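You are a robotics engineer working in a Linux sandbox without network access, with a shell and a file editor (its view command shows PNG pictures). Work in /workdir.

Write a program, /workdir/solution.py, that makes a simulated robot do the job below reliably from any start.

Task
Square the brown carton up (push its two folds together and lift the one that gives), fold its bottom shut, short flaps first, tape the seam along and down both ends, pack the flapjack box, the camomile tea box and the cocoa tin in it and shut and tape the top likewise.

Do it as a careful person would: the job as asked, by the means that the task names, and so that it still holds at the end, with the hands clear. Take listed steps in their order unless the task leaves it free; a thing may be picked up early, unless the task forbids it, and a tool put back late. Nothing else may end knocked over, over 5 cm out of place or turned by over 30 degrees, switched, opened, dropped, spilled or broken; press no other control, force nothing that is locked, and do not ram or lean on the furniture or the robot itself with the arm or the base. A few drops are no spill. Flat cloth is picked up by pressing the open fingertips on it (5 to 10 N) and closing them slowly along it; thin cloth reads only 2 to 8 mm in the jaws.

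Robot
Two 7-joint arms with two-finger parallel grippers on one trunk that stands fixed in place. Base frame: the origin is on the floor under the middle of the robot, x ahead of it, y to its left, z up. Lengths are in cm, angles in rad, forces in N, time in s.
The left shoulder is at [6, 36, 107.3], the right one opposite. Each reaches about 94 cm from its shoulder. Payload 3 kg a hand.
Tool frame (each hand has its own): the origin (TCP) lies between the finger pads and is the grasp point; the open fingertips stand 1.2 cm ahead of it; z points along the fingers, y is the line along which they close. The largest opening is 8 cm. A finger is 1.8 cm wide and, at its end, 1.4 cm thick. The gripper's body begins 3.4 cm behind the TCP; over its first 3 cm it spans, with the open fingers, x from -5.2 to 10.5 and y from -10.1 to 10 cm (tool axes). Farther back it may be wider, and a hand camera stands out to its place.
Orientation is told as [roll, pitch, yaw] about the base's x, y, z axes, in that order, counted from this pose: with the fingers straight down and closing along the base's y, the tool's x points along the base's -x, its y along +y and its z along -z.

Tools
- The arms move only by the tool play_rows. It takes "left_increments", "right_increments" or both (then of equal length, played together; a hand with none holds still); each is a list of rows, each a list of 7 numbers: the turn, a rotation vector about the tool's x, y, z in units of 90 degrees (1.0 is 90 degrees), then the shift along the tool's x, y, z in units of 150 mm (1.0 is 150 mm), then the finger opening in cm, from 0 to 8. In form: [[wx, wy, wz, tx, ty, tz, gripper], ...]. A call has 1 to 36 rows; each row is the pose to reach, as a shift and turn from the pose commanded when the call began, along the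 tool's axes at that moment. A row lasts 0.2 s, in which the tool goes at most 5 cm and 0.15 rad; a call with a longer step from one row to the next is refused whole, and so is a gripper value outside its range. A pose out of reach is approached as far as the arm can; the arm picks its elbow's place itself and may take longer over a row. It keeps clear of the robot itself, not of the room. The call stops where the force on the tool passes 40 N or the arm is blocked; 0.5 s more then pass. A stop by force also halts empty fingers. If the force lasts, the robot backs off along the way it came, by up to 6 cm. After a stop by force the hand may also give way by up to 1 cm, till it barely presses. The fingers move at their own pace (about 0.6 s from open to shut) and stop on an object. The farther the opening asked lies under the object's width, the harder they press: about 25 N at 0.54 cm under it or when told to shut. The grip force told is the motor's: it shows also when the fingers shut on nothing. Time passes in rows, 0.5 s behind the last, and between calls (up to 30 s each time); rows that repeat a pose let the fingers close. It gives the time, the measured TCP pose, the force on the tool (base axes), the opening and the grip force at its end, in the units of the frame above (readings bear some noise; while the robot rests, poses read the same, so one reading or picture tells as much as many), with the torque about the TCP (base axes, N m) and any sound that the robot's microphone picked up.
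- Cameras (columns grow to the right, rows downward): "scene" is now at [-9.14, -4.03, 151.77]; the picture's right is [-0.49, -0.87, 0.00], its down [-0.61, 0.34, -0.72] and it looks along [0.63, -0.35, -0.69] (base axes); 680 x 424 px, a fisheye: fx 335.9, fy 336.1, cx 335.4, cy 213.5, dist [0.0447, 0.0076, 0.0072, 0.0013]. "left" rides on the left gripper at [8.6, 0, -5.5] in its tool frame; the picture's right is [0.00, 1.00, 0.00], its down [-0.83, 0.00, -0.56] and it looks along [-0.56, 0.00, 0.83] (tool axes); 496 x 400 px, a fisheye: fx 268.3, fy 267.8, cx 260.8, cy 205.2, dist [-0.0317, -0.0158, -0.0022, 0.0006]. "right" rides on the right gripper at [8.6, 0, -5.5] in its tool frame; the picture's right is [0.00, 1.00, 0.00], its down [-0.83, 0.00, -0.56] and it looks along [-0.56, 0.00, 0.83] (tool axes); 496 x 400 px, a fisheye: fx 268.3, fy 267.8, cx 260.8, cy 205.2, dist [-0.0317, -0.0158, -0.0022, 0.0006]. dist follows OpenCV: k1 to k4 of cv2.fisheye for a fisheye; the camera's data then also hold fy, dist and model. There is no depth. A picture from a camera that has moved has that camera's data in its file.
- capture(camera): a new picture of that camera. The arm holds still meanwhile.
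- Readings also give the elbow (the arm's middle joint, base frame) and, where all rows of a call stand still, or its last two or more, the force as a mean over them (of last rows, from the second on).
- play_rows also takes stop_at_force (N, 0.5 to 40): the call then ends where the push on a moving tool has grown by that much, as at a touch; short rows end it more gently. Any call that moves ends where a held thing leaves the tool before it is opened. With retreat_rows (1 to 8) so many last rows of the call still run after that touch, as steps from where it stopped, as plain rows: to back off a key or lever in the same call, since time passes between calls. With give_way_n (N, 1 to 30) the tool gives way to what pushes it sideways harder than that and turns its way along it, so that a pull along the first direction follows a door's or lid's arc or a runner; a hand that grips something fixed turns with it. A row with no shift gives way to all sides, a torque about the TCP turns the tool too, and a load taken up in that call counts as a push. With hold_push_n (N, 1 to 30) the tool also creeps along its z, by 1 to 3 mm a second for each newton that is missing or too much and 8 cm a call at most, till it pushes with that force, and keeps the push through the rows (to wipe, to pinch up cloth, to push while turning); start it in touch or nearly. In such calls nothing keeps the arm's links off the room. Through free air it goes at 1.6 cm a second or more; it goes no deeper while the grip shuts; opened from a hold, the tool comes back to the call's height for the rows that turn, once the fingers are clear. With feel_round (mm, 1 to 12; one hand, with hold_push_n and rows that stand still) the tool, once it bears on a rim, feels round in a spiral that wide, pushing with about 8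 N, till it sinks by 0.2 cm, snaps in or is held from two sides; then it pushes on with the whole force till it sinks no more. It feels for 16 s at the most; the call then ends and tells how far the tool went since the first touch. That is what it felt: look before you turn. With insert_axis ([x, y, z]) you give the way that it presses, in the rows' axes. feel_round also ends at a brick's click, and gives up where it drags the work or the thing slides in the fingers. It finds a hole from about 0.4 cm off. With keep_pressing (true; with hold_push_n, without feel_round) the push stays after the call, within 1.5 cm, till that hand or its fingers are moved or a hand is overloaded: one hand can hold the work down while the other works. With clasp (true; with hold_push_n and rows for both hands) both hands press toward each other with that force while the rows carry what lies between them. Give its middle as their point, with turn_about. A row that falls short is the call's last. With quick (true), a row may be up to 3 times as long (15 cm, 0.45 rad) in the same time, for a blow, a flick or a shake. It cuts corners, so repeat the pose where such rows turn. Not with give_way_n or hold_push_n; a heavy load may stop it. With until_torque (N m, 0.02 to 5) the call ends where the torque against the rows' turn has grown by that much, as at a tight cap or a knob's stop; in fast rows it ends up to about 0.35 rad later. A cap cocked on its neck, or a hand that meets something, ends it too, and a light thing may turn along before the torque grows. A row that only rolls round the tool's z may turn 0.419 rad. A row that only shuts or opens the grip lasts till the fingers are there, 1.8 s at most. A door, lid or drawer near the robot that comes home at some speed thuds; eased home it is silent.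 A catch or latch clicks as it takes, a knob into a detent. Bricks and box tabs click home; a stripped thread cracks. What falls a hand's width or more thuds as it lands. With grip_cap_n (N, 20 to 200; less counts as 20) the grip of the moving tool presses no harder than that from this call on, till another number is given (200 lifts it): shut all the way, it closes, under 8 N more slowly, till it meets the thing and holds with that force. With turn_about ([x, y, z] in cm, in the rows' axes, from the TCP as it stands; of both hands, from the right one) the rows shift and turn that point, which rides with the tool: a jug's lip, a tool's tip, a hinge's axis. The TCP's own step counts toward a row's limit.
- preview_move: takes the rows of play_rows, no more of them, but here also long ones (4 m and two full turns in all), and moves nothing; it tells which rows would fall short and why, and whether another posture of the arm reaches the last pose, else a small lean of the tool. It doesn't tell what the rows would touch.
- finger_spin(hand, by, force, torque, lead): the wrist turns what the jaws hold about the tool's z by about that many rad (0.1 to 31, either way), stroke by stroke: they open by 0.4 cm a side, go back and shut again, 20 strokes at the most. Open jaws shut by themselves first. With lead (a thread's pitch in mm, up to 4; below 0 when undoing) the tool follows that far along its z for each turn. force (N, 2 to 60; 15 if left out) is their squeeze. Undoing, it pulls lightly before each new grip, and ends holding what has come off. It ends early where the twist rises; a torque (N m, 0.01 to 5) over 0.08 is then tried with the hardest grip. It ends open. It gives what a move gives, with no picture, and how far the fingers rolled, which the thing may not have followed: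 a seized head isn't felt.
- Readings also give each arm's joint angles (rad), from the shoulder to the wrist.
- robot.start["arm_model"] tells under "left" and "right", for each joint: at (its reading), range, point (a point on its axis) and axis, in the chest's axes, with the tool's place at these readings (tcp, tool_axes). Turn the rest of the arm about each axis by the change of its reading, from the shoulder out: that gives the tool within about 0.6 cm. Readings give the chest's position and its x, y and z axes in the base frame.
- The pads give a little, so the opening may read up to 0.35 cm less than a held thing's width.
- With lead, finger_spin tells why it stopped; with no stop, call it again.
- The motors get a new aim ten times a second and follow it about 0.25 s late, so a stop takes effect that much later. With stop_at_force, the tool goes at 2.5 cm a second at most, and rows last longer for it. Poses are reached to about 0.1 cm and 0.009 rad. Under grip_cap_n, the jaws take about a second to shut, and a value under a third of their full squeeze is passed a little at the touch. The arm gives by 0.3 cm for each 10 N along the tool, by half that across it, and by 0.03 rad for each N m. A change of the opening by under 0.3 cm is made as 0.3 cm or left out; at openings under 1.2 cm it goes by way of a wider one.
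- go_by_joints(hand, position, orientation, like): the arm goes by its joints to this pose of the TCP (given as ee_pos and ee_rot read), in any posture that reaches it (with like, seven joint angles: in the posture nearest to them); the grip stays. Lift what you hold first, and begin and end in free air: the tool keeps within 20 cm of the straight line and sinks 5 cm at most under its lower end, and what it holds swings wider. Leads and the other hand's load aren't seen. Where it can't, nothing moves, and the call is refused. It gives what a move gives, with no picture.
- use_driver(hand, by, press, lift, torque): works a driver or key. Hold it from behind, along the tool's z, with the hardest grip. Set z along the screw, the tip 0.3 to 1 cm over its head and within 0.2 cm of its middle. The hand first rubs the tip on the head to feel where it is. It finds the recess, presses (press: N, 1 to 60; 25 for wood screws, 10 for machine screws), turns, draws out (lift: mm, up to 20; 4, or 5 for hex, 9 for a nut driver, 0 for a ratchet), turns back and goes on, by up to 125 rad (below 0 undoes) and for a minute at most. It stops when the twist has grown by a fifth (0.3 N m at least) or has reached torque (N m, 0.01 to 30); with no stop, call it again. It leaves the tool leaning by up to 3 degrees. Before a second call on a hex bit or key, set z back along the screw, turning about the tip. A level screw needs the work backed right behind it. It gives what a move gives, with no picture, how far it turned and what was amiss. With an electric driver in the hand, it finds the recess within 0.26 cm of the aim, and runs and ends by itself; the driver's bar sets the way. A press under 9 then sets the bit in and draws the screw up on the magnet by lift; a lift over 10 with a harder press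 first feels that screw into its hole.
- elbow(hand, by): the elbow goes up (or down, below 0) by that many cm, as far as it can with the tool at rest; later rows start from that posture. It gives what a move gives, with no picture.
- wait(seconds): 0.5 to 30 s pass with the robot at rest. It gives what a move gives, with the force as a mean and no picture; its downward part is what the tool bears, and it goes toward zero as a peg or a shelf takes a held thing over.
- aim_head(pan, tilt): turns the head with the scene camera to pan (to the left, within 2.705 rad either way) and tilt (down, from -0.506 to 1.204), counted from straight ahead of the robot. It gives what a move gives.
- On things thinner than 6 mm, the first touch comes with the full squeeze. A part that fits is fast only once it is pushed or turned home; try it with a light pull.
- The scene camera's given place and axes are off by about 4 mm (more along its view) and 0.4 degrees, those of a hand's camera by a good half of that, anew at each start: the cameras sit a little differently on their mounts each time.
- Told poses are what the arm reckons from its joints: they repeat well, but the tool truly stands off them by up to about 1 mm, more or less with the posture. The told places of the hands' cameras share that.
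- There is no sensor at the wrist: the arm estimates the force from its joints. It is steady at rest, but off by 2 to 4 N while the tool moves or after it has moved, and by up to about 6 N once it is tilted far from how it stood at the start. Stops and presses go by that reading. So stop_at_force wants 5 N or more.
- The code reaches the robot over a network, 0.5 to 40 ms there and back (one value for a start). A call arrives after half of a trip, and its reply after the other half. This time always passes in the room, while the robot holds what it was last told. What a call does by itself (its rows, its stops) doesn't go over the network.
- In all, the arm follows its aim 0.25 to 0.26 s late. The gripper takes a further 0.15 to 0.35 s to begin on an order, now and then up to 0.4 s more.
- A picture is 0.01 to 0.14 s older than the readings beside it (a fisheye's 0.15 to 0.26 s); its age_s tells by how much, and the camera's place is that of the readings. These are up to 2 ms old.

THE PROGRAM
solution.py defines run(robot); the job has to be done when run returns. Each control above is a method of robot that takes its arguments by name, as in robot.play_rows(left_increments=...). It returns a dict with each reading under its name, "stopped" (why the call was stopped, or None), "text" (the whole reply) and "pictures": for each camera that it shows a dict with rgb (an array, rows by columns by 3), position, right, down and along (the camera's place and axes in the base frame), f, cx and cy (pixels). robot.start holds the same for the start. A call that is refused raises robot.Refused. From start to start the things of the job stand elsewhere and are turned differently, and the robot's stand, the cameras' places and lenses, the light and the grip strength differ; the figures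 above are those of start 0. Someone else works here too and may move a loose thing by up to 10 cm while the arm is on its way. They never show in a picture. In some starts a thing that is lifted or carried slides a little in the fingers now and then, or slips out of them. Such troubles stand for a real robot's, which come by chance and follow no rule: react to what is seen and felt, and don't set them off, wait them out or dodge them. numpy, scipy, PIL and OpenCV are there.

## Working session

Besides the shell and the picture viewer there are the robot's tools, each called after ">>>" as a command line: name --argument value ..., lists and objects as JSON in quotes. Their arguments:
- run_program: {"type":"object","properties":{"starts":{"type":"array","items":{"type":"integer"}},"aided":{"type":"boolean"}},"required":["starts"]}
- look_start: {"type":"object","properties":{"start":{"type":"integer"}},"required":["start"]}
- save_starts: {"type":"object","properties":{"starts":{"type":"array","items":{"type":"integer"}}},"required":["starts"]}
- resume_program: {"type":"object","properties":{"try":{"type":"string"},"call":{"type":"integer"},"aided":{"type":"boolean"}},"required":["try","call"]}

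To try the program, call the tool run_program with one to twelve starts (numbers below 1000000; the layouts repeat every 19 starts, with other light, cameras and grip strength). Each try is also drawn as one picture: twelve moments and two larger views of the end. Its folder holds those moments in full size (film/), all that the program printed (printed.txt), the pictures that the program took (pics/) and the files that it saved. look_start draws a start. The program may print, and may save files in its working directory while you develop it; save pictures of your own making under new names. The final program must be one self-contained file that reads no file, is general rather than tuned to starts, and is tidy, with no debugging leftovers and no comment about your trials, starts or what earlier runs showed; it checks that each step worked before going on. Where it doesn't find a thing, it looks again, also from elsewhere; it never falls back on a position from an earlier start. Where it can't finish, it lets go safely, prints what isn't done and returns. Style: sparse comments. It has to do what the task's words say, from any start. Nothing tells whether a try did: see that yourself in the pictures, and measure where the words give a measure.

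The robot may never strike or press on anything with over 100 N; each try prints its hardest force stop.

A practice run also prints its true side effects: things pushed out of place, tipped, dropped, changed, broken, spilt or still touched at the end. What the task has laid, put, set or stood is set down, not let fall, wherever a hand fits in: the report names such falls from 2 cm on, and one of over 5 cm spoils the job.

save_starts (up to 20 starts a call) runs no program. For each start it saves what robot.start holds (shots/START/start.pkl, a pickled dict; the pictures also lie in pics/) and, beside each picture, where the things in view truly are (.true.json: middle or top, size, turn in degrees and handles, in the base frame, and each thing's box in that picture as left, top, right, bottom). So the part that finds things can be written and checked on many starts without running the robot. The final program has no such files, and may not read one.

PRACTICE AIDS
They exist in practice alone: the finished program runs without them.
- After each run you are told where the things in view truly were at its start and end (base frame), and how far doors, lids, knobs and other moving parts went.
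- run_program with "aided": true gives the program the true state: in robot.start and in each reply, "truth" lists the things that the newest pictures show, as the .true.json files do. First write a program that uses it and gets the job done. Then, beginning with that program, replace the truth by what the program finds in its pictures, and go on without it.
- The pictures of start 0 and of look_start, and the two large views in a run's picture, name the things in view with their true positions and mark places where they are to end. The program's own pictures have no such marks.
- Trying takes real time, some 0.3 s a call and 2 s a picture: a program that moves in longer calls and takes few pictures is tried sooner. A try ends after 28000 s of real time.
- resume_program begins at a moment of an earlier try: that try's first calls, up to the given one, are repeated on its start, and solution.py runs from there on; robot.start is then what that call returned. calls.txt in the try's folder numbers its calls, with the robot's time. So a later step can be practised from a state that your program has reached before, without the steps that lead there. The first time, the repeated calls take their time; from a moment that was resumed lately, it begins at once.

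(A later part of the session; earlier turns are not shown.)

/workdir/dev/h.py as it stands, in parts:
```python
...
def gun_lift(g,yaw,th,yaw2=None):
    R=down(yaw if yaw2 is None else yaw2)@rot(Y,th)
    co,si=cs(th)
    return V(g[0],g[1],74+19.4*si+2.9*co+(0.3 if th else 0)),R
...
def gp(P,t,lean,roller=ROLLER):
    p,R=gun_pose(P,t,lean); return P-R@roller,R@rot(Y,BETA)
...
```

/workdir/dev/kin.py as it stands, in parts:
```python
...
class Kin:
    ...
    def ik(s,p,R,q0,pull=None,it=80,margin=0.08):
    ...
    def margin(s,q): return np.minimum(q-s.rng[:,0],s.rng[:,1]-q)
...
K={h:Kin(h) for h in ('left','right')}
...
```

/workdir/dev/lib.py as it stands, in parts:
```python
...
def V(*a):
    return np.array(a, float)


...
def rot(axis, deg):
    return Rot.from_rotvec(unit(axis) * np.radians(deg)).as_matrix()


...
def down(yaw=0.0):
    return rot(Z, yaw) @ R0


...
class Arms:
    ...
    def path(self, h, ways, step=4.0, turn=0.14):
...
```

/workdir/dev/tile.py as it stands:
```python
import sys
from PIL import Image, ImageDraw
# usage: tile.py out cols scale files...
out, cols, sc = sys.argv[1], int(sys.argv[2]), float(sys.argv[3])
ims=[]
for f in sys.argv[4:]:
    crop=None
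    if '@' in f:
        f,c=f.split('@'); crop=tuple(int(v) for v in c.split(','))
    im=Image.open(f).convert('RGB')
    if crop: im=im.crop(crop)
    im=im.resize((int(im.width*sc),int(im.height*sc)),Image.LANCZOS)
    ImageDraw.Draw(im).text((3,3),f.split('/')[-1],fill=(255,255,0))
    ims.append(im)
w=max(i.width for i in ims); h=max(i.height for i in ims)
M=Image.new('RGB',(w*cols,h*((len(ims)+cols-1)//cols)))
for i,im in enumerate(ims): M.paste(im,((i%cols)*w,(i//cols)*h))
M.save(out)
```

View /tmp/a.png

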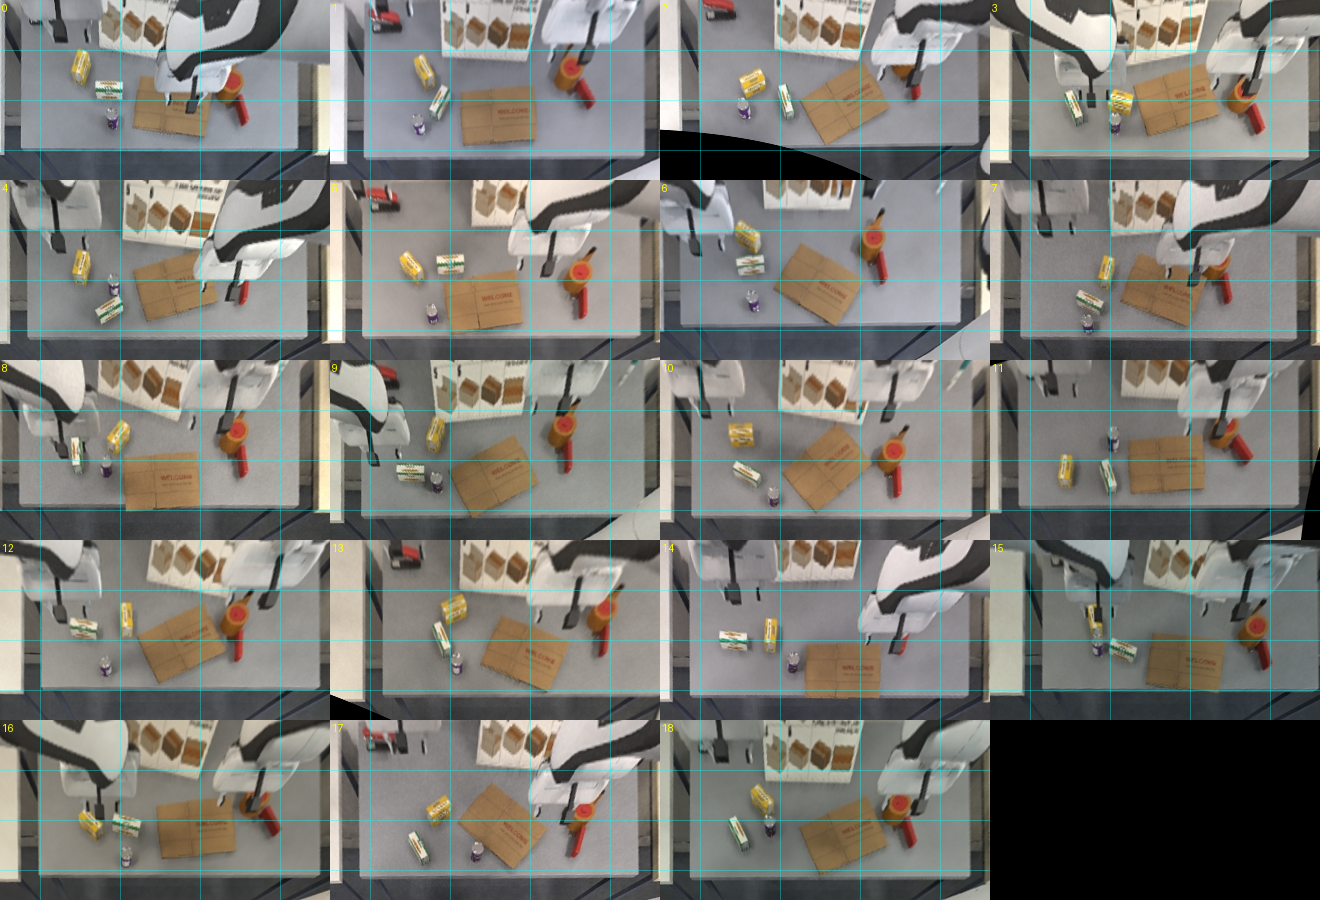

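```bash
cd /workdir && cat > /tmp/k2.py <<'EOF'
import sys; sys.path.insert(0,'/workdir/dev')
from kin import *
exec(open('/workdir/dev/h.py').read())
def poses(M,seam):
    s=rot(Z,seam)@X; t=np.cross(Z,s); out={}
    L=[0.4,0.8,0.2,1.6,-0.3,0.9,-1.0]; L0=[0,0.6,0.3,1.8,0,1,0]; G=[-0.3,0.8,0.6,1.5,1.2,1.5,-0.5]
    out['Lroll']=('left',M+t*1.3-s*3.5+Z*6.7,rot(t,35)@down(seam-90)@rot(Y,22),[0.4,1.2,0.5,0.9,-0.7,1.9,-1.3])
    out['Lover']=('left',M+t*1.3+Z*27,down(seam-90)@rot(Y,22),L)
    out['Lhold']=('left',M+t*3.3+Z*30,down(seam-90)@rot(Y,8),L)
    out['Lseam']=('left',M-s*7.5+Z*13,down(seam)@rot(Y,-40),L0)
    out['Rshort']=('right',M+s*11-t*3.3+Z*30,down(seam+90)@rot(Y,8),[0,0.6,0,1.6,0,1,1])
    for n,x,z,l in (('far1',12.5,13.8,-70),('far2',12.5,18.8,-82),('far3',12.5,7,-66),('far4',12.5,11.5,-81),('top',0,19.8,2),('near1',-12.5,18.6,82),('near2',-12.5,6,82)):
        out[n]=('right',)+gp(M+s*x+Z*z,t,l)+(None,)
    return out
def ev(M,seam):
    r=''; q=None
    for n,(h,p,R,q0) in poses(M,seam).items():
        k=K[h]
        if q0 is None:
            if n=='far1':
                s=rot(Z,seam)@X; t=np.cross(Z,s); q=V(-0.25,0.7,0,1.6,0,0.9,0.8)
                for w in [gun_lift(V(66,-44,77),-100,th) for th in (0,30,55)]+[gp(M+s*15+Z*14,t,l) for l in (0,-30,-55)]: q=k.ik(w[0],w[1],q,it=25)[0]
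            if n=='near1':
                q=k.ik(*gp(M-s*12+Z*19,t,40),q,it=25)[0]
            q0=q
        q,e,a=k.ik(p,R,q0,it=40); m=k.margin(q); m[3]=min(m[3],q[3]-0.55)
        r+=' %s'%('X%.1f  '%e if e>0.15 or a>1 else '%.2f@%d'%(m.min(),m.argmin()+1))
    return r
print('            '+' '.join('%-6s'%n for n in poses(V(60,0,74),-30)))
for x,y in ((61,-3),(63,-3),(63,-7),(65,-1),(65,-5),(65,-9)):
    for seam in (-28,-36,-44):
        print('%d %3d %d '%(x,y,seam),ev(V(x,y,74),seam))
EOF
python3 /tmp/k2.py
```

```text
            Lroll  Lover  Lhold  Lseam  Rshort far1   far2   far3   far4   top    near1  near2 
61  -3 -28   0.45@4 1.00@4 1.03@4 0.17@6 0.86@4 0.40@7 0.18@7 0.42@2 0.22@7 0.73@5 0.32@5 0.54@5
61  -3 -36   0.53@4 1.05@4 1.03@4 0.15@6 0.94@4 0.52@2 0.47@2 0.45@2 0.43@2 0.55@5 0.12@5 0.37@5
61  -3 -44   0.62@4 1.10@4 1.03@4 0.18@6 1.01@4 0.53@2 0.48@2 0.47@2 0.44@2 0.33@5 X0.8   0.24@5
63  -3 -28   0.27@4 0.92@4 0.94@4 0.20@6 0.75@4 0.32@7 0.09@7 0.38@2 0.13@7 0.75@5 0.35@5 0.56@5
63  -3 -36   0.39@4 0.98@4 0.94@4 0.18@6 0.83@4 0.50@2 0.41@7 0.42@2 0.41@2 0.58@5 0.15@5 0.39@5
63  -3 -44   0.49@4 1.03@4 0.94@4 0.22@6 0.91@4 0.50@2 0.46@2 0.45@2 0.42@2 0.36@5 X0.7   0.26@5
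63  -7 -28   X1.4   0.76@4 0.80@4 0.25@6 0.84@4 0.28@7 X0.0   0.38@7 0.09@7 0.79@5 0.25@5 0.08@5
63  -7 -36   X0.3   0.83@4 0.80@4 0.23@6 0.91@4 0.52@2 0.33@7 0.44@2 0.36@7 0.65@5 0.21@5 0.45@5
63  -7 -44   0.16@4 0.88@4 0.80@4 0.24@6 0.98@4 0.53@2 0.47@2 0.46@2 0.44@2 0.44@5 X0.3   0.30@5
65  -1 -28   0.22@4 0.91@4 0.91@4 0.20@6 0.55@4 0.23@7 X0.0   0.28@4 X0.0   0.75@5 0.36@5 0.56@5
65  -1 -36   0.36@4 0.96@4 0.91@4 0.20@6 0.65@4 0.46@2 0.34@7 0.39@2 0.35@7 0.58@5 0.16@5 0.39@5
65  -1 -44   0.47@4 1.01@4 0.91@4 0.24@6 0.75@4 0.47@2 0.44@2 0.42@2 0.40@2 0.35@5 X0.6   0.25@5
65  -5 -28   X1.6   0.75@4 0.78@4 0.25@6 0.67@4 0.21@7 X0.0   0.29@7 X0.0   0.79@5 0.22@5 0.08@5
65  -5 -36   X0.5   0.81@4 0.77@4 0.23@6 0.75@4 0.49@2 0.28@7 0.40@2 0.30@7 0.64@5 0.21@5 0.44@5
65  -5 -44   0.13@4 0.87@4 0.77@4 0.26@6 0.84@4 0.49@2 0.45@2 0.43@2 0.41@2 0.43@5 X0.3   0.29@5
65  -9 -28   X4.0   0.56@4 0.61@4 0.31@6 0.76@4 0.18@7 X0.0   0.26@7 X0.0   0.83@5 0.42@4 0.56@4
65  -9 -36   X3.2   0.63@4 0.61@4 0.28@6 0.83@4 0.44@7 0.21@7 0.42@2 0.25@7 0.70@5 0.28@5 0.50@5
65  -9 -44   X2.2   0.70@4 0.60@4 0.29@6 0.91@4 0.51@2 0.47@2 0.44@2 0.42@2 0.51@5 0.09@5 0.34@5
```

```bash
cd /workdir && ls runs/008_start0/pics | tr '\n' ' '; python3 dev/tile.py /tmp/a.png 4 0.68 $(for n in 0 2 5 9; do ls runs/008_start$n/pics/*left.png | tail -1; done) $(for n in 0 2 5 9; do ls runs/008_start$n/pics/*right.png | tail -1; done)  $(for n in 0 2 5 9; do echo $(ls runs/008_start$n/pics/*scene.png | tail -1)@90,10,586,410; done)
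```

```text
000_left.json 000_left.png 000_right.json 000_right.png 000_scene.json 000_scene.png 004_left.json 004_left.png 005_right.json 005_right.png 008_scene.json 008_scene.png 
```

View /tmp/a.png

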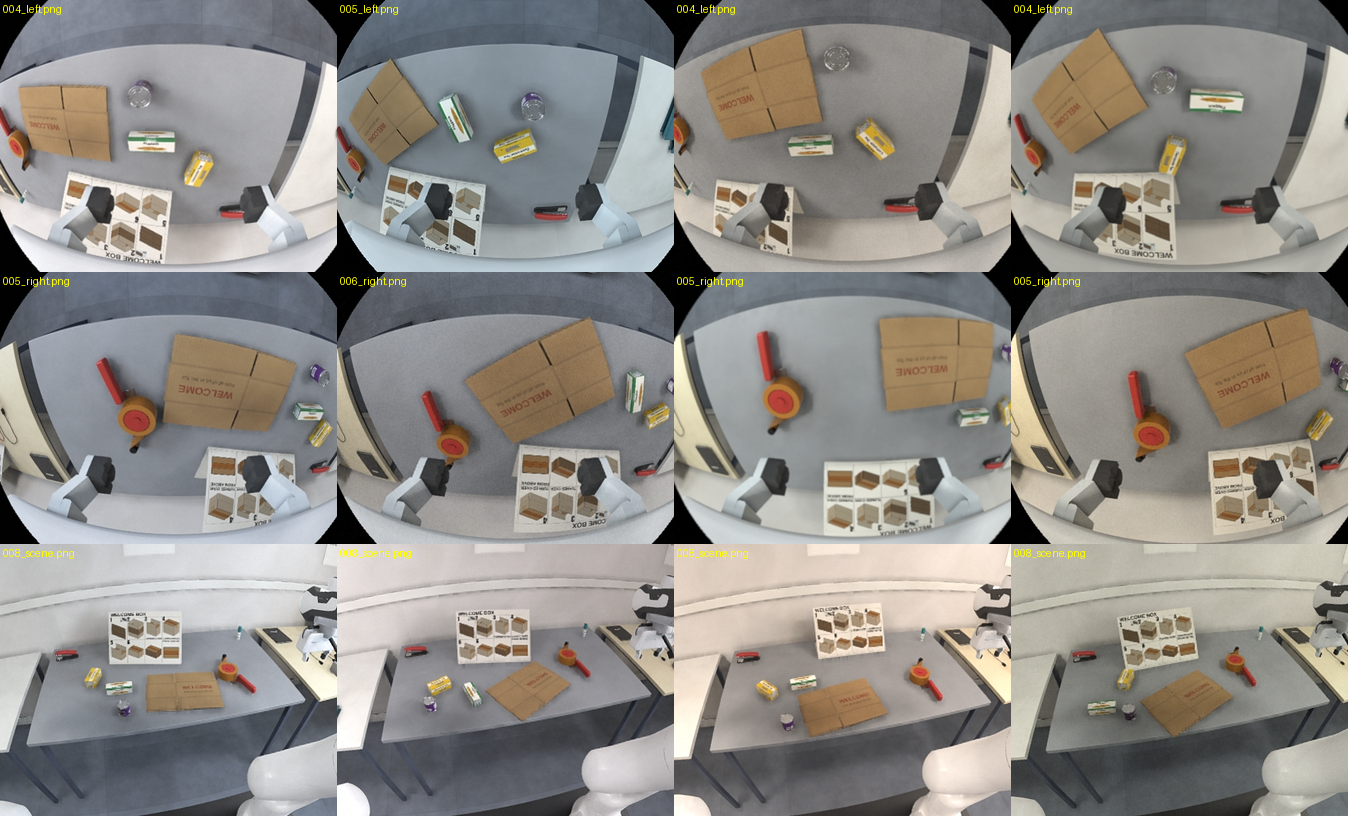

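```bash
cd /workdir; ls; ls dev
```

```text
dev
pics
runs
shots
solution.py
start0
e1.py
e10.py
e11.py
e12.py
e13.py
e14.py
e15.py
e16.py
e17.py
e18.py
e19.py
e2.py
e20.py
e21.py
e22.py
e23.py
e3.py
e4.py
e5.py
e6.py
e7.py
e8.py
e9.py
h.py
kin.py
lib.py
off.py
tile.py
```

```bash
cd /workdir; cat dev/lib.py dev/h.py
```

```text
import numpy as np
import cv2
from scipy.spatial.transform import Rotation as Rot

R0 = np.diag([-1.0, 1.0, -1.0])
X, Y, Z = np.eye(3)


def V(*a):
    return np.array(a, float)


def unit(v):
    return np.asarray(v, float) / np.linalg.norm(v)


def rot(axis, deg):
    return Rot.from_rotvec(unit(axis) * np.radians(deg)).as_matrix()


def rpy_to_mat(r):
    return Rot.from_euler('xyz', r).as_matrix() @ R0


def mat_to_rpy(R):
    return Rot.from_matrix(R @ R0.T).as_euler('xyz')


def down(yaw=0.0):
    return rot(Z, yaw) @ R0


def frame(z, x):
    z = unit(z)
    x = unit(x - z * np.dot(x, z))
    return np.column_stack([x, np.cross(z, x), z])


def angle_between(Ra, Rb):
    return np.linalg.norm(Rot.from_matrix(Ra.T @ Rb).as_rotvec())


class Arms:
    def __init__(self, robot):
        self.robot = robot
        self.last = robot.start
        self.p, self.R, self.g = {}, {}, {}
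        for h in ('left', 'right'):
            self.sync(h)
            self.g[h] = 8.0 if self.last[h + '_grip_force'] < 3 and self.width(h) > 7.8 else (0.0 if self.last[h + '_grip_force'] > 5 else self.width(h))

    def pos(self, h):
        return np.array(self.last[h + '_ee_pos'], float)

    def ori(self, h):
        return rpy_to_mat(self.last[h + '_ee_rot'])

    def force(self, h):
        return np.array(self.last[h + '_contact_force'], float)

    def width(self, h):
        return self.last[h + '_width']

    def joints(self, h):
        return np.array(self.last[h + '_joint angles'], float)

    def sync(self, h):
        self.p[h], self.R[h] = self.pos(h), self.ori(h)

    def row(self, h, p, R, g):
        w = Rot.from_matrix(self.R[h].T @ R).as_rotvec() / (np.pi / 2)
        t = self.R[h].T @ (p - self.p[h]) / 15.0
        return [float(v) for v in (*w, *t, g)]

    def play(self, paths, **kw):
        n = max(len(v) for v in paths.values())
        paths = {h: list(v) + [v[-1]] * (n - len(v)) for h, v in paths.items()}
        for i in range(0, n, 36):
            args = {h + '_increments': [self.row(h, *s) for s in v[i:i + 36]] for h, v in paths.items()}
            self.last = self.robot.play_rows(**args, **kw)
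            for h, v in paths.items():
                self.p[h], self.R[h], self.g[h] = v[i:i + 36][-1]
            if self.last['stopped']:
                for h in paths:
                    self.sync(h)
                return self.last['stopped']
            for h in paths:
                if h + ' hand out of reach' in self.last['text']:
                    print('SHORT', h, np.round(self.p[h], 1), np.round(self.pos(h), 1), round(np.degrees(angle_between(self.ori(h), self.R[h]))), [l[55:] for l in self.last['text'].split('\n') if 'out of reach' in l])
                    self.sync(h)
        return None

    def path(self, h, ways, step=4.0, turn=0.14):
        p0, Ra, g0 = self.p[h], self.R[h], self.g[h]
        out = []
        for w in ways:
            p1, Rb, g1 = (list(w) + [None, None])[:3]
            p1 = p0 if p1 is None else np.array(p1, float)
            Rb = Ra if Rb is None else Rb
            g1 = g0 if g1 is None else g1
            rv = Rot.from_matrix(Ra.T @ Rb).as_rotvec()
            n = int(max(1, np.ceil(np.linalg.norm(p1 - p0) / step), np.ceil(np.linalg.norm(rv) / turn)))
            for k in range(1, n + 1):
                out.append((p0 + (p1 - p0) * k / n, Ra @ Rot.from_rotvec(rv * k / n).as_matrix(), g1))
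            p0, Ra, g0 = p1, Rb, g1
        return out

    def move(self, h, p=None, R=None, g=None, step=4.0, turn=0.14, **kw):
        return self.play({h: self.path(h, [(p, R, g)], step, turn)}, **kw)

    def via(self, h, ways, step=4.0, turn=0.14, **kw):
        return self.play({h: self.path(h, ways, step, turn)}, **kw)

    def both(self, left, right, step=4.0, turn=0.14, **kw):
        return self.play({'left': self.path('left', left, step, turn), 'right': self.path('right', right, step, turn)}, **kw)

    def grip(self, h, g, **kw):
        return self.play({h: [(self.p[h], self.R[h], g)]}, **kw)

    def jump(self, h, p, R, like=None):
        kw = {} if like is None else {'like': [float(v) for v in like]}
        self.last = self.robot.go_by_joints(hand=h, position=[float(v) for v in p], orientation=[float(v) for v in mat_to_rpy(R)], **kw)
        self.sync(h)

    def shot(self, cam):
        self.last = {**self.last, **self.robot.capture(camera=cam)}
        return self.last['pictures'][cam]

    def say(self, tag=''):
        s = str(tag)
        for h in ('left', 'right'):
            s += ' | %s p%s rpy%s F%s w%.2f gf%.0f' % (h[0], np.round(self.pos(h), 2).tolist(), np.round(np.degrees(self.last[h + '_ee_rot'])).tolist(), np.round(self.force(h), 1).tolist(), self.width(h), self.last[h + '_grip_force'])
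        print(s, self.last['stopped'] or '')


CAM_IN_TOOL = V(8.6, 0, -5.5)
CAM_AXES = np.column_stack([V(0, 1, 0), unit(V(-0.8265, 0, -0.563)), unit(V(-0.563, 0, 0.8265))])


def look_pose(eye, target, up_hint):
    along = unit(np.array(target, float) - eye)
    dn = unit(up_hint - along * np.dot(up_hint, along))
    C = np.column_stack([np.cross(dn, along), dn, along])
    R = C @ CAM_AXES.T
    return np.array(eye, float) - R @ CAM_IN_TOOL, R


def truth(A, robot=None):
    return {t['name'].replace('brown carton ', ''): t for t in A.last.get('truth', [])}


def project(pic, P):
    d = np.asarray(P, float) - pic['position']
    x, y, z = d @ pic['right'], d @ pic['down'], d @ pic['along']
    r = np.hypot(x, y) + 1e-9
    t = np.arctan2(r, z)
    k = pic['dist']
    tc = np.minimum(t, 1.45)
    s = t * (1 + k[0] * tc ** 2 + k[1] * tc ** 4 + k[2] * tc ** 6 + k[3] * tc ** 8) / r
    return np.stack([pic['f'] * x * s + pic['cx'], pic['fy'] * y * s + pic['cy']], -1)


def rays(pic, uv):
    uv = np.asarray(uv, float)
    x, y = (uv[..., 0] - pic['cx']) / pic['f'], (uv[..., 1] - pic['cy']) / pic['fy']
    rd = np.hypot(x, y) + 1e-9
    k, t = pic['dist'], rd
    for _ in range(8):
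        t = rd / (1 + k[0] * t ** 2 + k[1] * t ** 4 + k[2] * t ** 6 + k[3] * t ** 8)
    s = np.sin(t) / rd
    return (x * s)[..., None] * pic['right'] + (y * s)[..., None] * pic['down'] + np.cos(t)[..., None] * pic['along']


def on_plane(pic, uv, point, normal=Z):
    d = rays(pic, uv)
    t = np.dot(np.asarray(point, float) - pic['position'], normal) / (d @ normal)
    return pic['position'] + d * t[..., None]


def rectify(pic, origin, a, b, size_a, size_b, res):
    i, j = np.meshgrid(np.arange(0, size_a, res), np.arange(0, size_b, res))
    uv = project(pic, origin + i[..., None] * a + j[..., None] * b).astype(np.float32)
    return cv2.remap(pic['rgb'], uv[..., 0], uv[..., 1], cv2.INTER_LINEAR)


def state(A, tag='', cam='scene'):
    A.shot(cam)
    T = truth(A)
    s = ' '.join('%s=%.0f' % (''.join(w[0] for w in k.split()), t['now']) for k, t in sorted(T.items()) if 'now' in t and (abs(t['now']) > 1 and k != 'back wall' or k == 'back wall' and 'left wall' not in T))
    c = T.get('brown carton')
    print(tag, s, (c['centre'], c['yaw'], c['tilt']) if c else '', 'FL', np.round(A.force('left'), 1), 'FR', np.round(A.force('right'), 1))
    return T
def tool(out, tilt, cam_out=False):
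    t=np.radians(tilt)
    return frame(-Z*np.cos(t)-out*np.sin(t), out if cam_out else -out)
def edge(R, out):
    s = -np.sign(R[:,0]@out)
    return R@V(0.9*s,0,1.2)
def cs(d): return np.cos(np.radians(d)), np.sin(np.radians(d))
def carry(A,p,yaw,tilt,q,yaw2):
    R=down(yaw)@rot(Y,-tilt); R2=down(yaw2)@rot(Y,-tilt)
    A.via('left',[(V(p[0],p[1],92),R,8.0),(p,)],step=3); A.grip('left',0.0)
    A.via('left',[(p+Z*10,),(V(q[0],q[1],p[2]+10),R2),(V(q[0],q[1],p[2]+0.1),)],step=3); A.grip('left',8.0)
    A.move('left',V(q[0],q[1],92))
def square(A,c,a):
    tl, zl, tr, zr = (9,74.38,15,74.87)
    RL, RR = tool(-a, tl), tool(a, tr)
    pl = c-11.3*a+Z*(zl-74)-edge(RL,-a); pr = c+26.3*a+Z*(zr-74)-edge(RR,a)
    A.both([(pl+Z*10, RL, 4.0)], [(pr+Z*10, RR, 4.0)])
    A.both([(pl+Z*1,)], [(pr+Z*1,)], step=2)
    A.both([(pl,)], [(pr,)], step=0.5)
    A.both([(pl+a*1.4,)], [(pr-a*1.4,)], step=0.3)
    hinge = c+11*a+Z*0.35
    def pose(th, pre, tL, zL, xL, tR, r, o):
        t=np.radians(th); RL=tool(-a,tL); RR=tool(a,tR)
        return (c-11*a+a*(pre+xL)+Z*zL-edge(RL,-a), RL), (hinge+r*(a*np.cos(t)+Z*np.sin(t))+a*(o-pre)-edge(RR,a), RR)
    for p in [(6,1.1,9,.38,0,15,15,0),(13,1.0,9,.38,0,15,15,0),(20,0.9,9,.38,0,15,15,0),(30,0.7,15,.55,0,15,15,0),(45,0.5,28,.95,0.2,15,14.8,0.2),(60,0.3,40,1.3,0.3,15,14.6,0.3),(75,0.2,47,1.5,0.0,20,14.4,0.35),(85,0.1,56,2.4,0.0,20,14.2,0.35),(92,0.1,61,2.9,-0.3,20,14.1,0.35)]:
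        w=pose(*p); A.both([w[0]],[w[1]],step=1.0,turn=0.06)
def carton(A,tag=''):
    t=state(A,tag)['brown carton']; return V(*t['centre'][:2],74), rot(Z,t['yaw'])@X
def pose_of(A,tag=''):
    T=state(A,tag); print('   ',{k:(t['centre'],t.get('axis')) for k,t in T.items() if 'wall' in k or k=='brown carton'})
    return T
def press_pose(M,d,half,zh,phi,R,dz,back=0,side=0):
    co,si=cs(phi); r=7.45-back
    tip=M+d*(half-r*si+0.35*co*(0.5 if phi<10 else 1))+Z*(zh-74+r*co+0.35*si-dz)+side
    low=max((-(R@V(x,0,1.2))[2],x) for x in (-0.9,0.9))[1]
    return tip-R@V(low,0,1.2),R
def standing(A,tag=''):
    T=state(A,tag)
    W={k:V(*T[k]['centre'][:2],74) for k in ('left wall','right wall','back wall','brown carton') if k in T}
    f=T['brown carton']; a=rot(Z,f['yaw'])@X
    if 'back wall' in W: M=(W['back wall']+W['brown carton'])/2
    print('   M',M,'yaw',f['yaw'])
    return M,a
def face_pose(M,d,half,zh,phi,r,R,side=0,dz=0.0):
    # closed fingertips, y along d; contact r from the hinge at the finger edge that touches first
    co,si=cs(phi)
    P=M+d*(half-r*si+0.35*co)+Z*(zh-74+r*co+0.35*si-dz)+side
    P=P+d*1.4*np.clip((90-phi)/5,-1,1)
    low=max((-(R@V(x,0,1.2))[2],x) for x in (-0.9,0.9))[1]
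    return P-R@V(low,0,1.2),R
def long_pose(M,d,phi,lean,dz,r=7.45,side=0,zh=92.65,half=7.5):
    # end face of the closed fingertips on a long flap's top edge; from 60 deg on its lower edge on the face
    co,si=cs(phi); R=tool(d,lean,True)
    P=M+d*(half-r*si+0.35*co)+Z*(zh-74+r*co+0.35*si-dz)+side
    x=0.9*np.clip((phi+lean-75)/15,0,1)
    return P-R@V(x,0,1.2),R
ROLLER = V(-18.2,-3.6,0)
def gun_pose(P, zdir, lean):
    R = frame(zdir, Z); R = rot(zdir, -lean) @ R
    return P - R @ ROLLER, R
def show(A, tag, cam='scene'):
    s='%s FR%s FL%s T%s w%.2f'%(tag,np.round(A.force('right'),1),np.round(A.force('left'),1),np.round(A.ori('right').T@np.array(A.last['right_torque']),2),A.width('right')); snd=[l for l in A.last['text'].split('\n') if 'sound' in l or 'hear' in l]; A.shot(cam)
    T=truth(A); t=T.get('red tape gun')
    if t:
        Rt=A.ori('right'); p=A.pos('right')
        c=Rt.T@(V(*t['centre'])-p); h=Rt.T@(V(*t['handles'][0])-p); d=c-h
        s+=' c%s piv %.1f tw %.1f'%(np.round(c,1),np.degrees(np.arctan2(d[2],-d[0])),np.degrees(np.arctan2(d[1],-d[0])))
    s+=' '+' '.join('%s=%.0f' % (''.join(w[0] for w in k.split()), t['now']) for k, t in sorted(T.items()) if 'now' in t and ('front' in k or 'back' in k) and 'flap' in k)
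    c=T.get('brown carton')
    print(s,(c['centre'],c['yaw']) if c else '',[(k,v) for k,v in T.items() if 'tape' in k and 'gun' not in k] or '', snd or '')
def gun_lift(g,yaw,th,yaw2=None):
    R=down(yaw if yaw2 is None else yaw2)@rot(Y,th)
    co,si=cs(th)
    return V(g[0],g[1],74+19.4*si+2.9*co+(0.3 if th else 0)),R
BETA=14
def gp(P,t,lean,roller=ROLLER):
    p,R=gun_pose(P,t,lean); return P-R@roller,R@rot(Y,BETA)
def roller_at(A): return A.pos('right')+A.ori('right')@rot(Y,-BETA)@ROLLER
def heard(A):
    snd=' '.join(l[7:] for l in A.last['text'].split('\n') if 'heard' in l)
    return 'r'*snd.count('rip')+'S'*snd.count('snap')
def upright(A,tag=''):
    T=state(A,tag); f=T['brown carton']; s=rot(Z,f['yaw'])@X; s=s*np.sign(s[0]); t=np.cross(Z,s)
    c=V(*f['centre'][:2],74)
    if 'back wall' in T: M=(c+V(*T['back wall']['centre'][:2],74))/2
    else: M=c+t*7.68*np.sign((V(62,-3,74)-c)@t)
    print('   M',np.round(M,2),'items',{k[:4]:(round((V(*v['centre'])-M)@s,1),round((V(*v['centre'])-M)@t,1),v['centre'][2],v['tilt']) for k,v in T.items() if k in('cocoa tin','flapjack box','camomile tea box') and np.linalg.norm(V(*v['centre'])-M)<16})
    return M,s,t
def out_pose(M,d,half,zh,phi,r=6,tilt=0):
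    R=tool(d,tilt,True); co,si=cs(phi)
    return M+d*(half+r*si)+Z*(zh-74+r*co)-R@V(0.9,0,1.2),R,0.0
def up(w,h): return (w[0]+Z*h,)+tuple(w[1:])
def heading(d): return np.degrees(np.arctan2(d[1],d[0]))
def fold_short(A,h,M,d,side,zh):
    R=down(heading(side)+180)@rot(Y,8); B=M+side*3.3; low=R@V(-0.9,0,1.2)
    def edge_(phi,dz):
        co,si=cs(phi); return B+d*(11-7.5*si+0.2*co)+Z*(zh-74+7.5*co+0.35*si-dz)-low,R,0.0
    def face(phi,dz):
        co,si=cs(phi); e=1.4*np.clip((90-phi)/5,-1,1); r=4.5+e
        return B+d*(11-r*si+0.35*co+e)+Z*(zh-74+r*co+0.35*si-dz)-low,R,0.0
    A.via(h,[edge_(0,-7.5),edge_(0,-0.8)],step=3)
    A.via(h,[edge_(*w) for w in [(0,0.4),(8,0.5),(16,0.5),(25,0.4),(40,0.3),(55,0.2),(70,0.15),(82,0.1),(92,0.1)]],step=0.6); state(A,92)
    A.via(h,[edge_(75,0),edge_(55,0),edge_(40,-0.3),edge_(30,-1),face(30,-0.5)],step=1.5); state(A,'off')
    A.via(h,[face(p,0.15) for p in (40,55,70,85,95,108,122)],step=0.7); state(A,122)
    A.via(h,[face(p,0) for p in (105,95,85,70,55)]+[up(face(55,0),9)],step=1.5); state(A,'rest')
def long_push(M,d,phi,zh,r=6.3,dz=0.0):
    tilt=np.clip(phi,0,25); R=tool(d,tilt,True); co,si=cs(phi)
    if phi<0: P=d*(7.5-7.5*si+0.35*co)+Z*(7.5*co+0.35*si-7.5+r)
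    else:
        e=np.clip((phi+tilt-85)/10,0,1)*1.8; r=r-e
        P=d*(7.5-r*si+0.35*co)+Z*(r*co+0.35*si)+R[:,0]*-e
    return M+P+Z*(zh-74-dz)-R@V(-0.9,0,1.2),R,0.0
def fold_long(A,M,s,zh,phi0):
    t=np.cross(Z,s)
    R=down(heading(t)+180)@rot(Y,8); p=M+t*3.3+Z*(zh-74)-R@V(-0.9,0,1.2)
    B=M+s*4.5; f=lambda phi,r=6.3,dz=0: long_push(B,-t,phi,zh,r,dz)
    a=f(phi0); a=(a[0]-t*2.0,)+a[1:]
    A.both([(p+Z*12,R,8.0),(p+Z*5,)],[up((a[0]-t*3,)+a[1:],12),a],step=3)
    A.move('left',p-Z*0.15,step=0.7); state(A,'hold')
    for phi in np.arange(phi0,41,20):
        A.via('right',[f(phi-10,6.3,0.1),f(phi,6.3,0.2)] if phi>phi0 else [f(phi)],step=0.7); state(A,phi)
    A.via('left',[(p+Z*2,),(p+Z*13,),(p+Z*13+t*9-s*4,)],step=2); state(A,'left up')
    A.via('right',[f(phi,6.3,0.3) for phi in (50,60,70,80,90)],step=0.7); state(A,90)
    B=M-s*4.5; g=lambda phi,r=6.3,dz=0: long_push(B,t,phi,zh,r,dz)
    a=g(phi0); a=(a[0]+t*2.0,)+a[1:]
    A.via('left',[(V(*a[0][:2],zh+14),a[1],0.0),a],step=3)
    for phi in np.arange(phi0,91,30):
        A.via('left',[g(q,6.3,0.2) for q in (phi-20,phi-10,phi) if q>=phi0],step=0.7); state(A,phi)
    R=down(heading(s))@rot(Y,-40); p=M-s*7.5+Z*(zh+0.35-74)-R@V(0.9,0,1.2)
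    A.via('left',[g(70),g(50),up(g(35),2),(p+Z*8,R,5.0)],step=2); state(A,'regrip')
    A.via('left',[(p+Z*5.5,),(p+Z*3,None,3.5),(p+Z*1,None,2.5),(p-Z*0.7,)],step=0.6); state(A,'held')
    A.via('right',[(A.p['right']+Z*3,),(A.p['right']+Z*10-t*15,)],step=2)
def gun_up(A,g,yaw):
    R=down(yaw)@rot(Y,BETA)
    A.jump('right',g+Z*12,R,like=[-0.25,0.7,0,1.6,0,0.9,0.8])
    A.via('right',[(g+Z*5,None,6.0),(g,)],step=2); A.grip('right',0.0)
    A.via('right',[(p,R@rot(Y,BETA)) for p,R in [gun_lift(g,yaw,th) for th in (5,15,25,35,45,55)]],step=2,turn=0.1); show(A,'raised','right')
def gun_down(A,r):
    low=[(p,R@rot(Y,BETA)) for p,R in [gun_lift(r,-100,th) for th in (55,45,35,25,15,5,0)]]
    A.via('right',[(low[0][0]+Z*5,low[0][1]),low[0]],step=3,turn=0.1)
    A.via('right',low[1:],step=2,turn=0.1); A.grip('right',6.0); show(A,'down')
    A.move('right',A.p['right']+Z*20)
def tape(A,M,s,top,far):
    t=np.cross(Z,s)
    def G(x,z,l,step=0.5,**kw):
        held=A.p['left'],A.R['left']
        st=A.move('right',*gp(M+s*x+Z*(top-74+z),t,l),step=step,turn=0.06 if step<1 else 0.12,**kw)
        F=A.force('right'); T=rot(Y,BETA)@A.ori('right').T@np.array(A.last['right_torque'])
        q=roller_at(A)-M
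        print('%.1f %.1f %d:'%(x,z,l),'F%.0f,%.0f T%.2f w%.2f q%.2f,%.2f L%.0f,%.0f %s'%(F@s,F[2],T[2],A.width('right'),q@s,q[2]+74-top,A.force('left')@s,A.force('left')[2],heard(A)),'stop' if st else '')
        if st: A.sync('left'); A.move('left',*held)
        return q@s,q[2]+74-top
    P=M+s*15+Z*(top-74-1); q,Rg=gp(P,t,-30)
    A.via('right',[(q-t*22+Z*3,gp(P,t,0)[1]),(q-t*10,Rg),(q,)],step=3,turn=0.1); show(A,'ready','right')
    if A.width('right')<1: return False
    G(14,*far[0],2)
    x,z=G(11.8,*far[0],0.1,stop_at_force=5)
    w=x-1.2; x-=0.35
    for z,l in far: G(x,z,l)
    for a,l in ((30,-58),(60,-28),(90,0)): G(w+0.88*cs(a)[0],0.88*cs(a)[1]+0.05,l)
    z=0.93
    G(7,z,2); G(3,z,2); show(A,'mid')
    A.via('left',[(A.p['left']+Z*2.5,),(A.p['left']+Z*6-s*3+t*6,)],step=1)
    R=tool(t,50,True); q=M+t*6.3+Z*(top-74)-R@V(0.9,0,1.2)
    A.via('left',[(q+Z*5+t*6,R,4.0),(q+Z*0.5,)]); A.move('left',q-Z*0.6,step=0.3)
    G(-4,z,2,.8); G(-10.5,z,2,.8); G(-12.3,z,2); G(-13.3,z,20,1); G(-13.5,-0.3,82,1)
    x,_=G(-11.8,-0.3,82,0.1,stop_at_force=5); x+=0.35
    G(x,-0.3,82); G(x,-2,82); G(x,-4,82); G(x,-5.5,82)
    for l in (60,45,38,32,26):
        G(x,-5.5,l)
        if 'S' in heard(A): break
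    G(x-3,-5.5,36,1); G(x-5,2,10,2)
    A.both([(A.p['left']+Z*8+t*6,)],[(A.p['right']-t*18+s*14,)],step=3)
    return True
```

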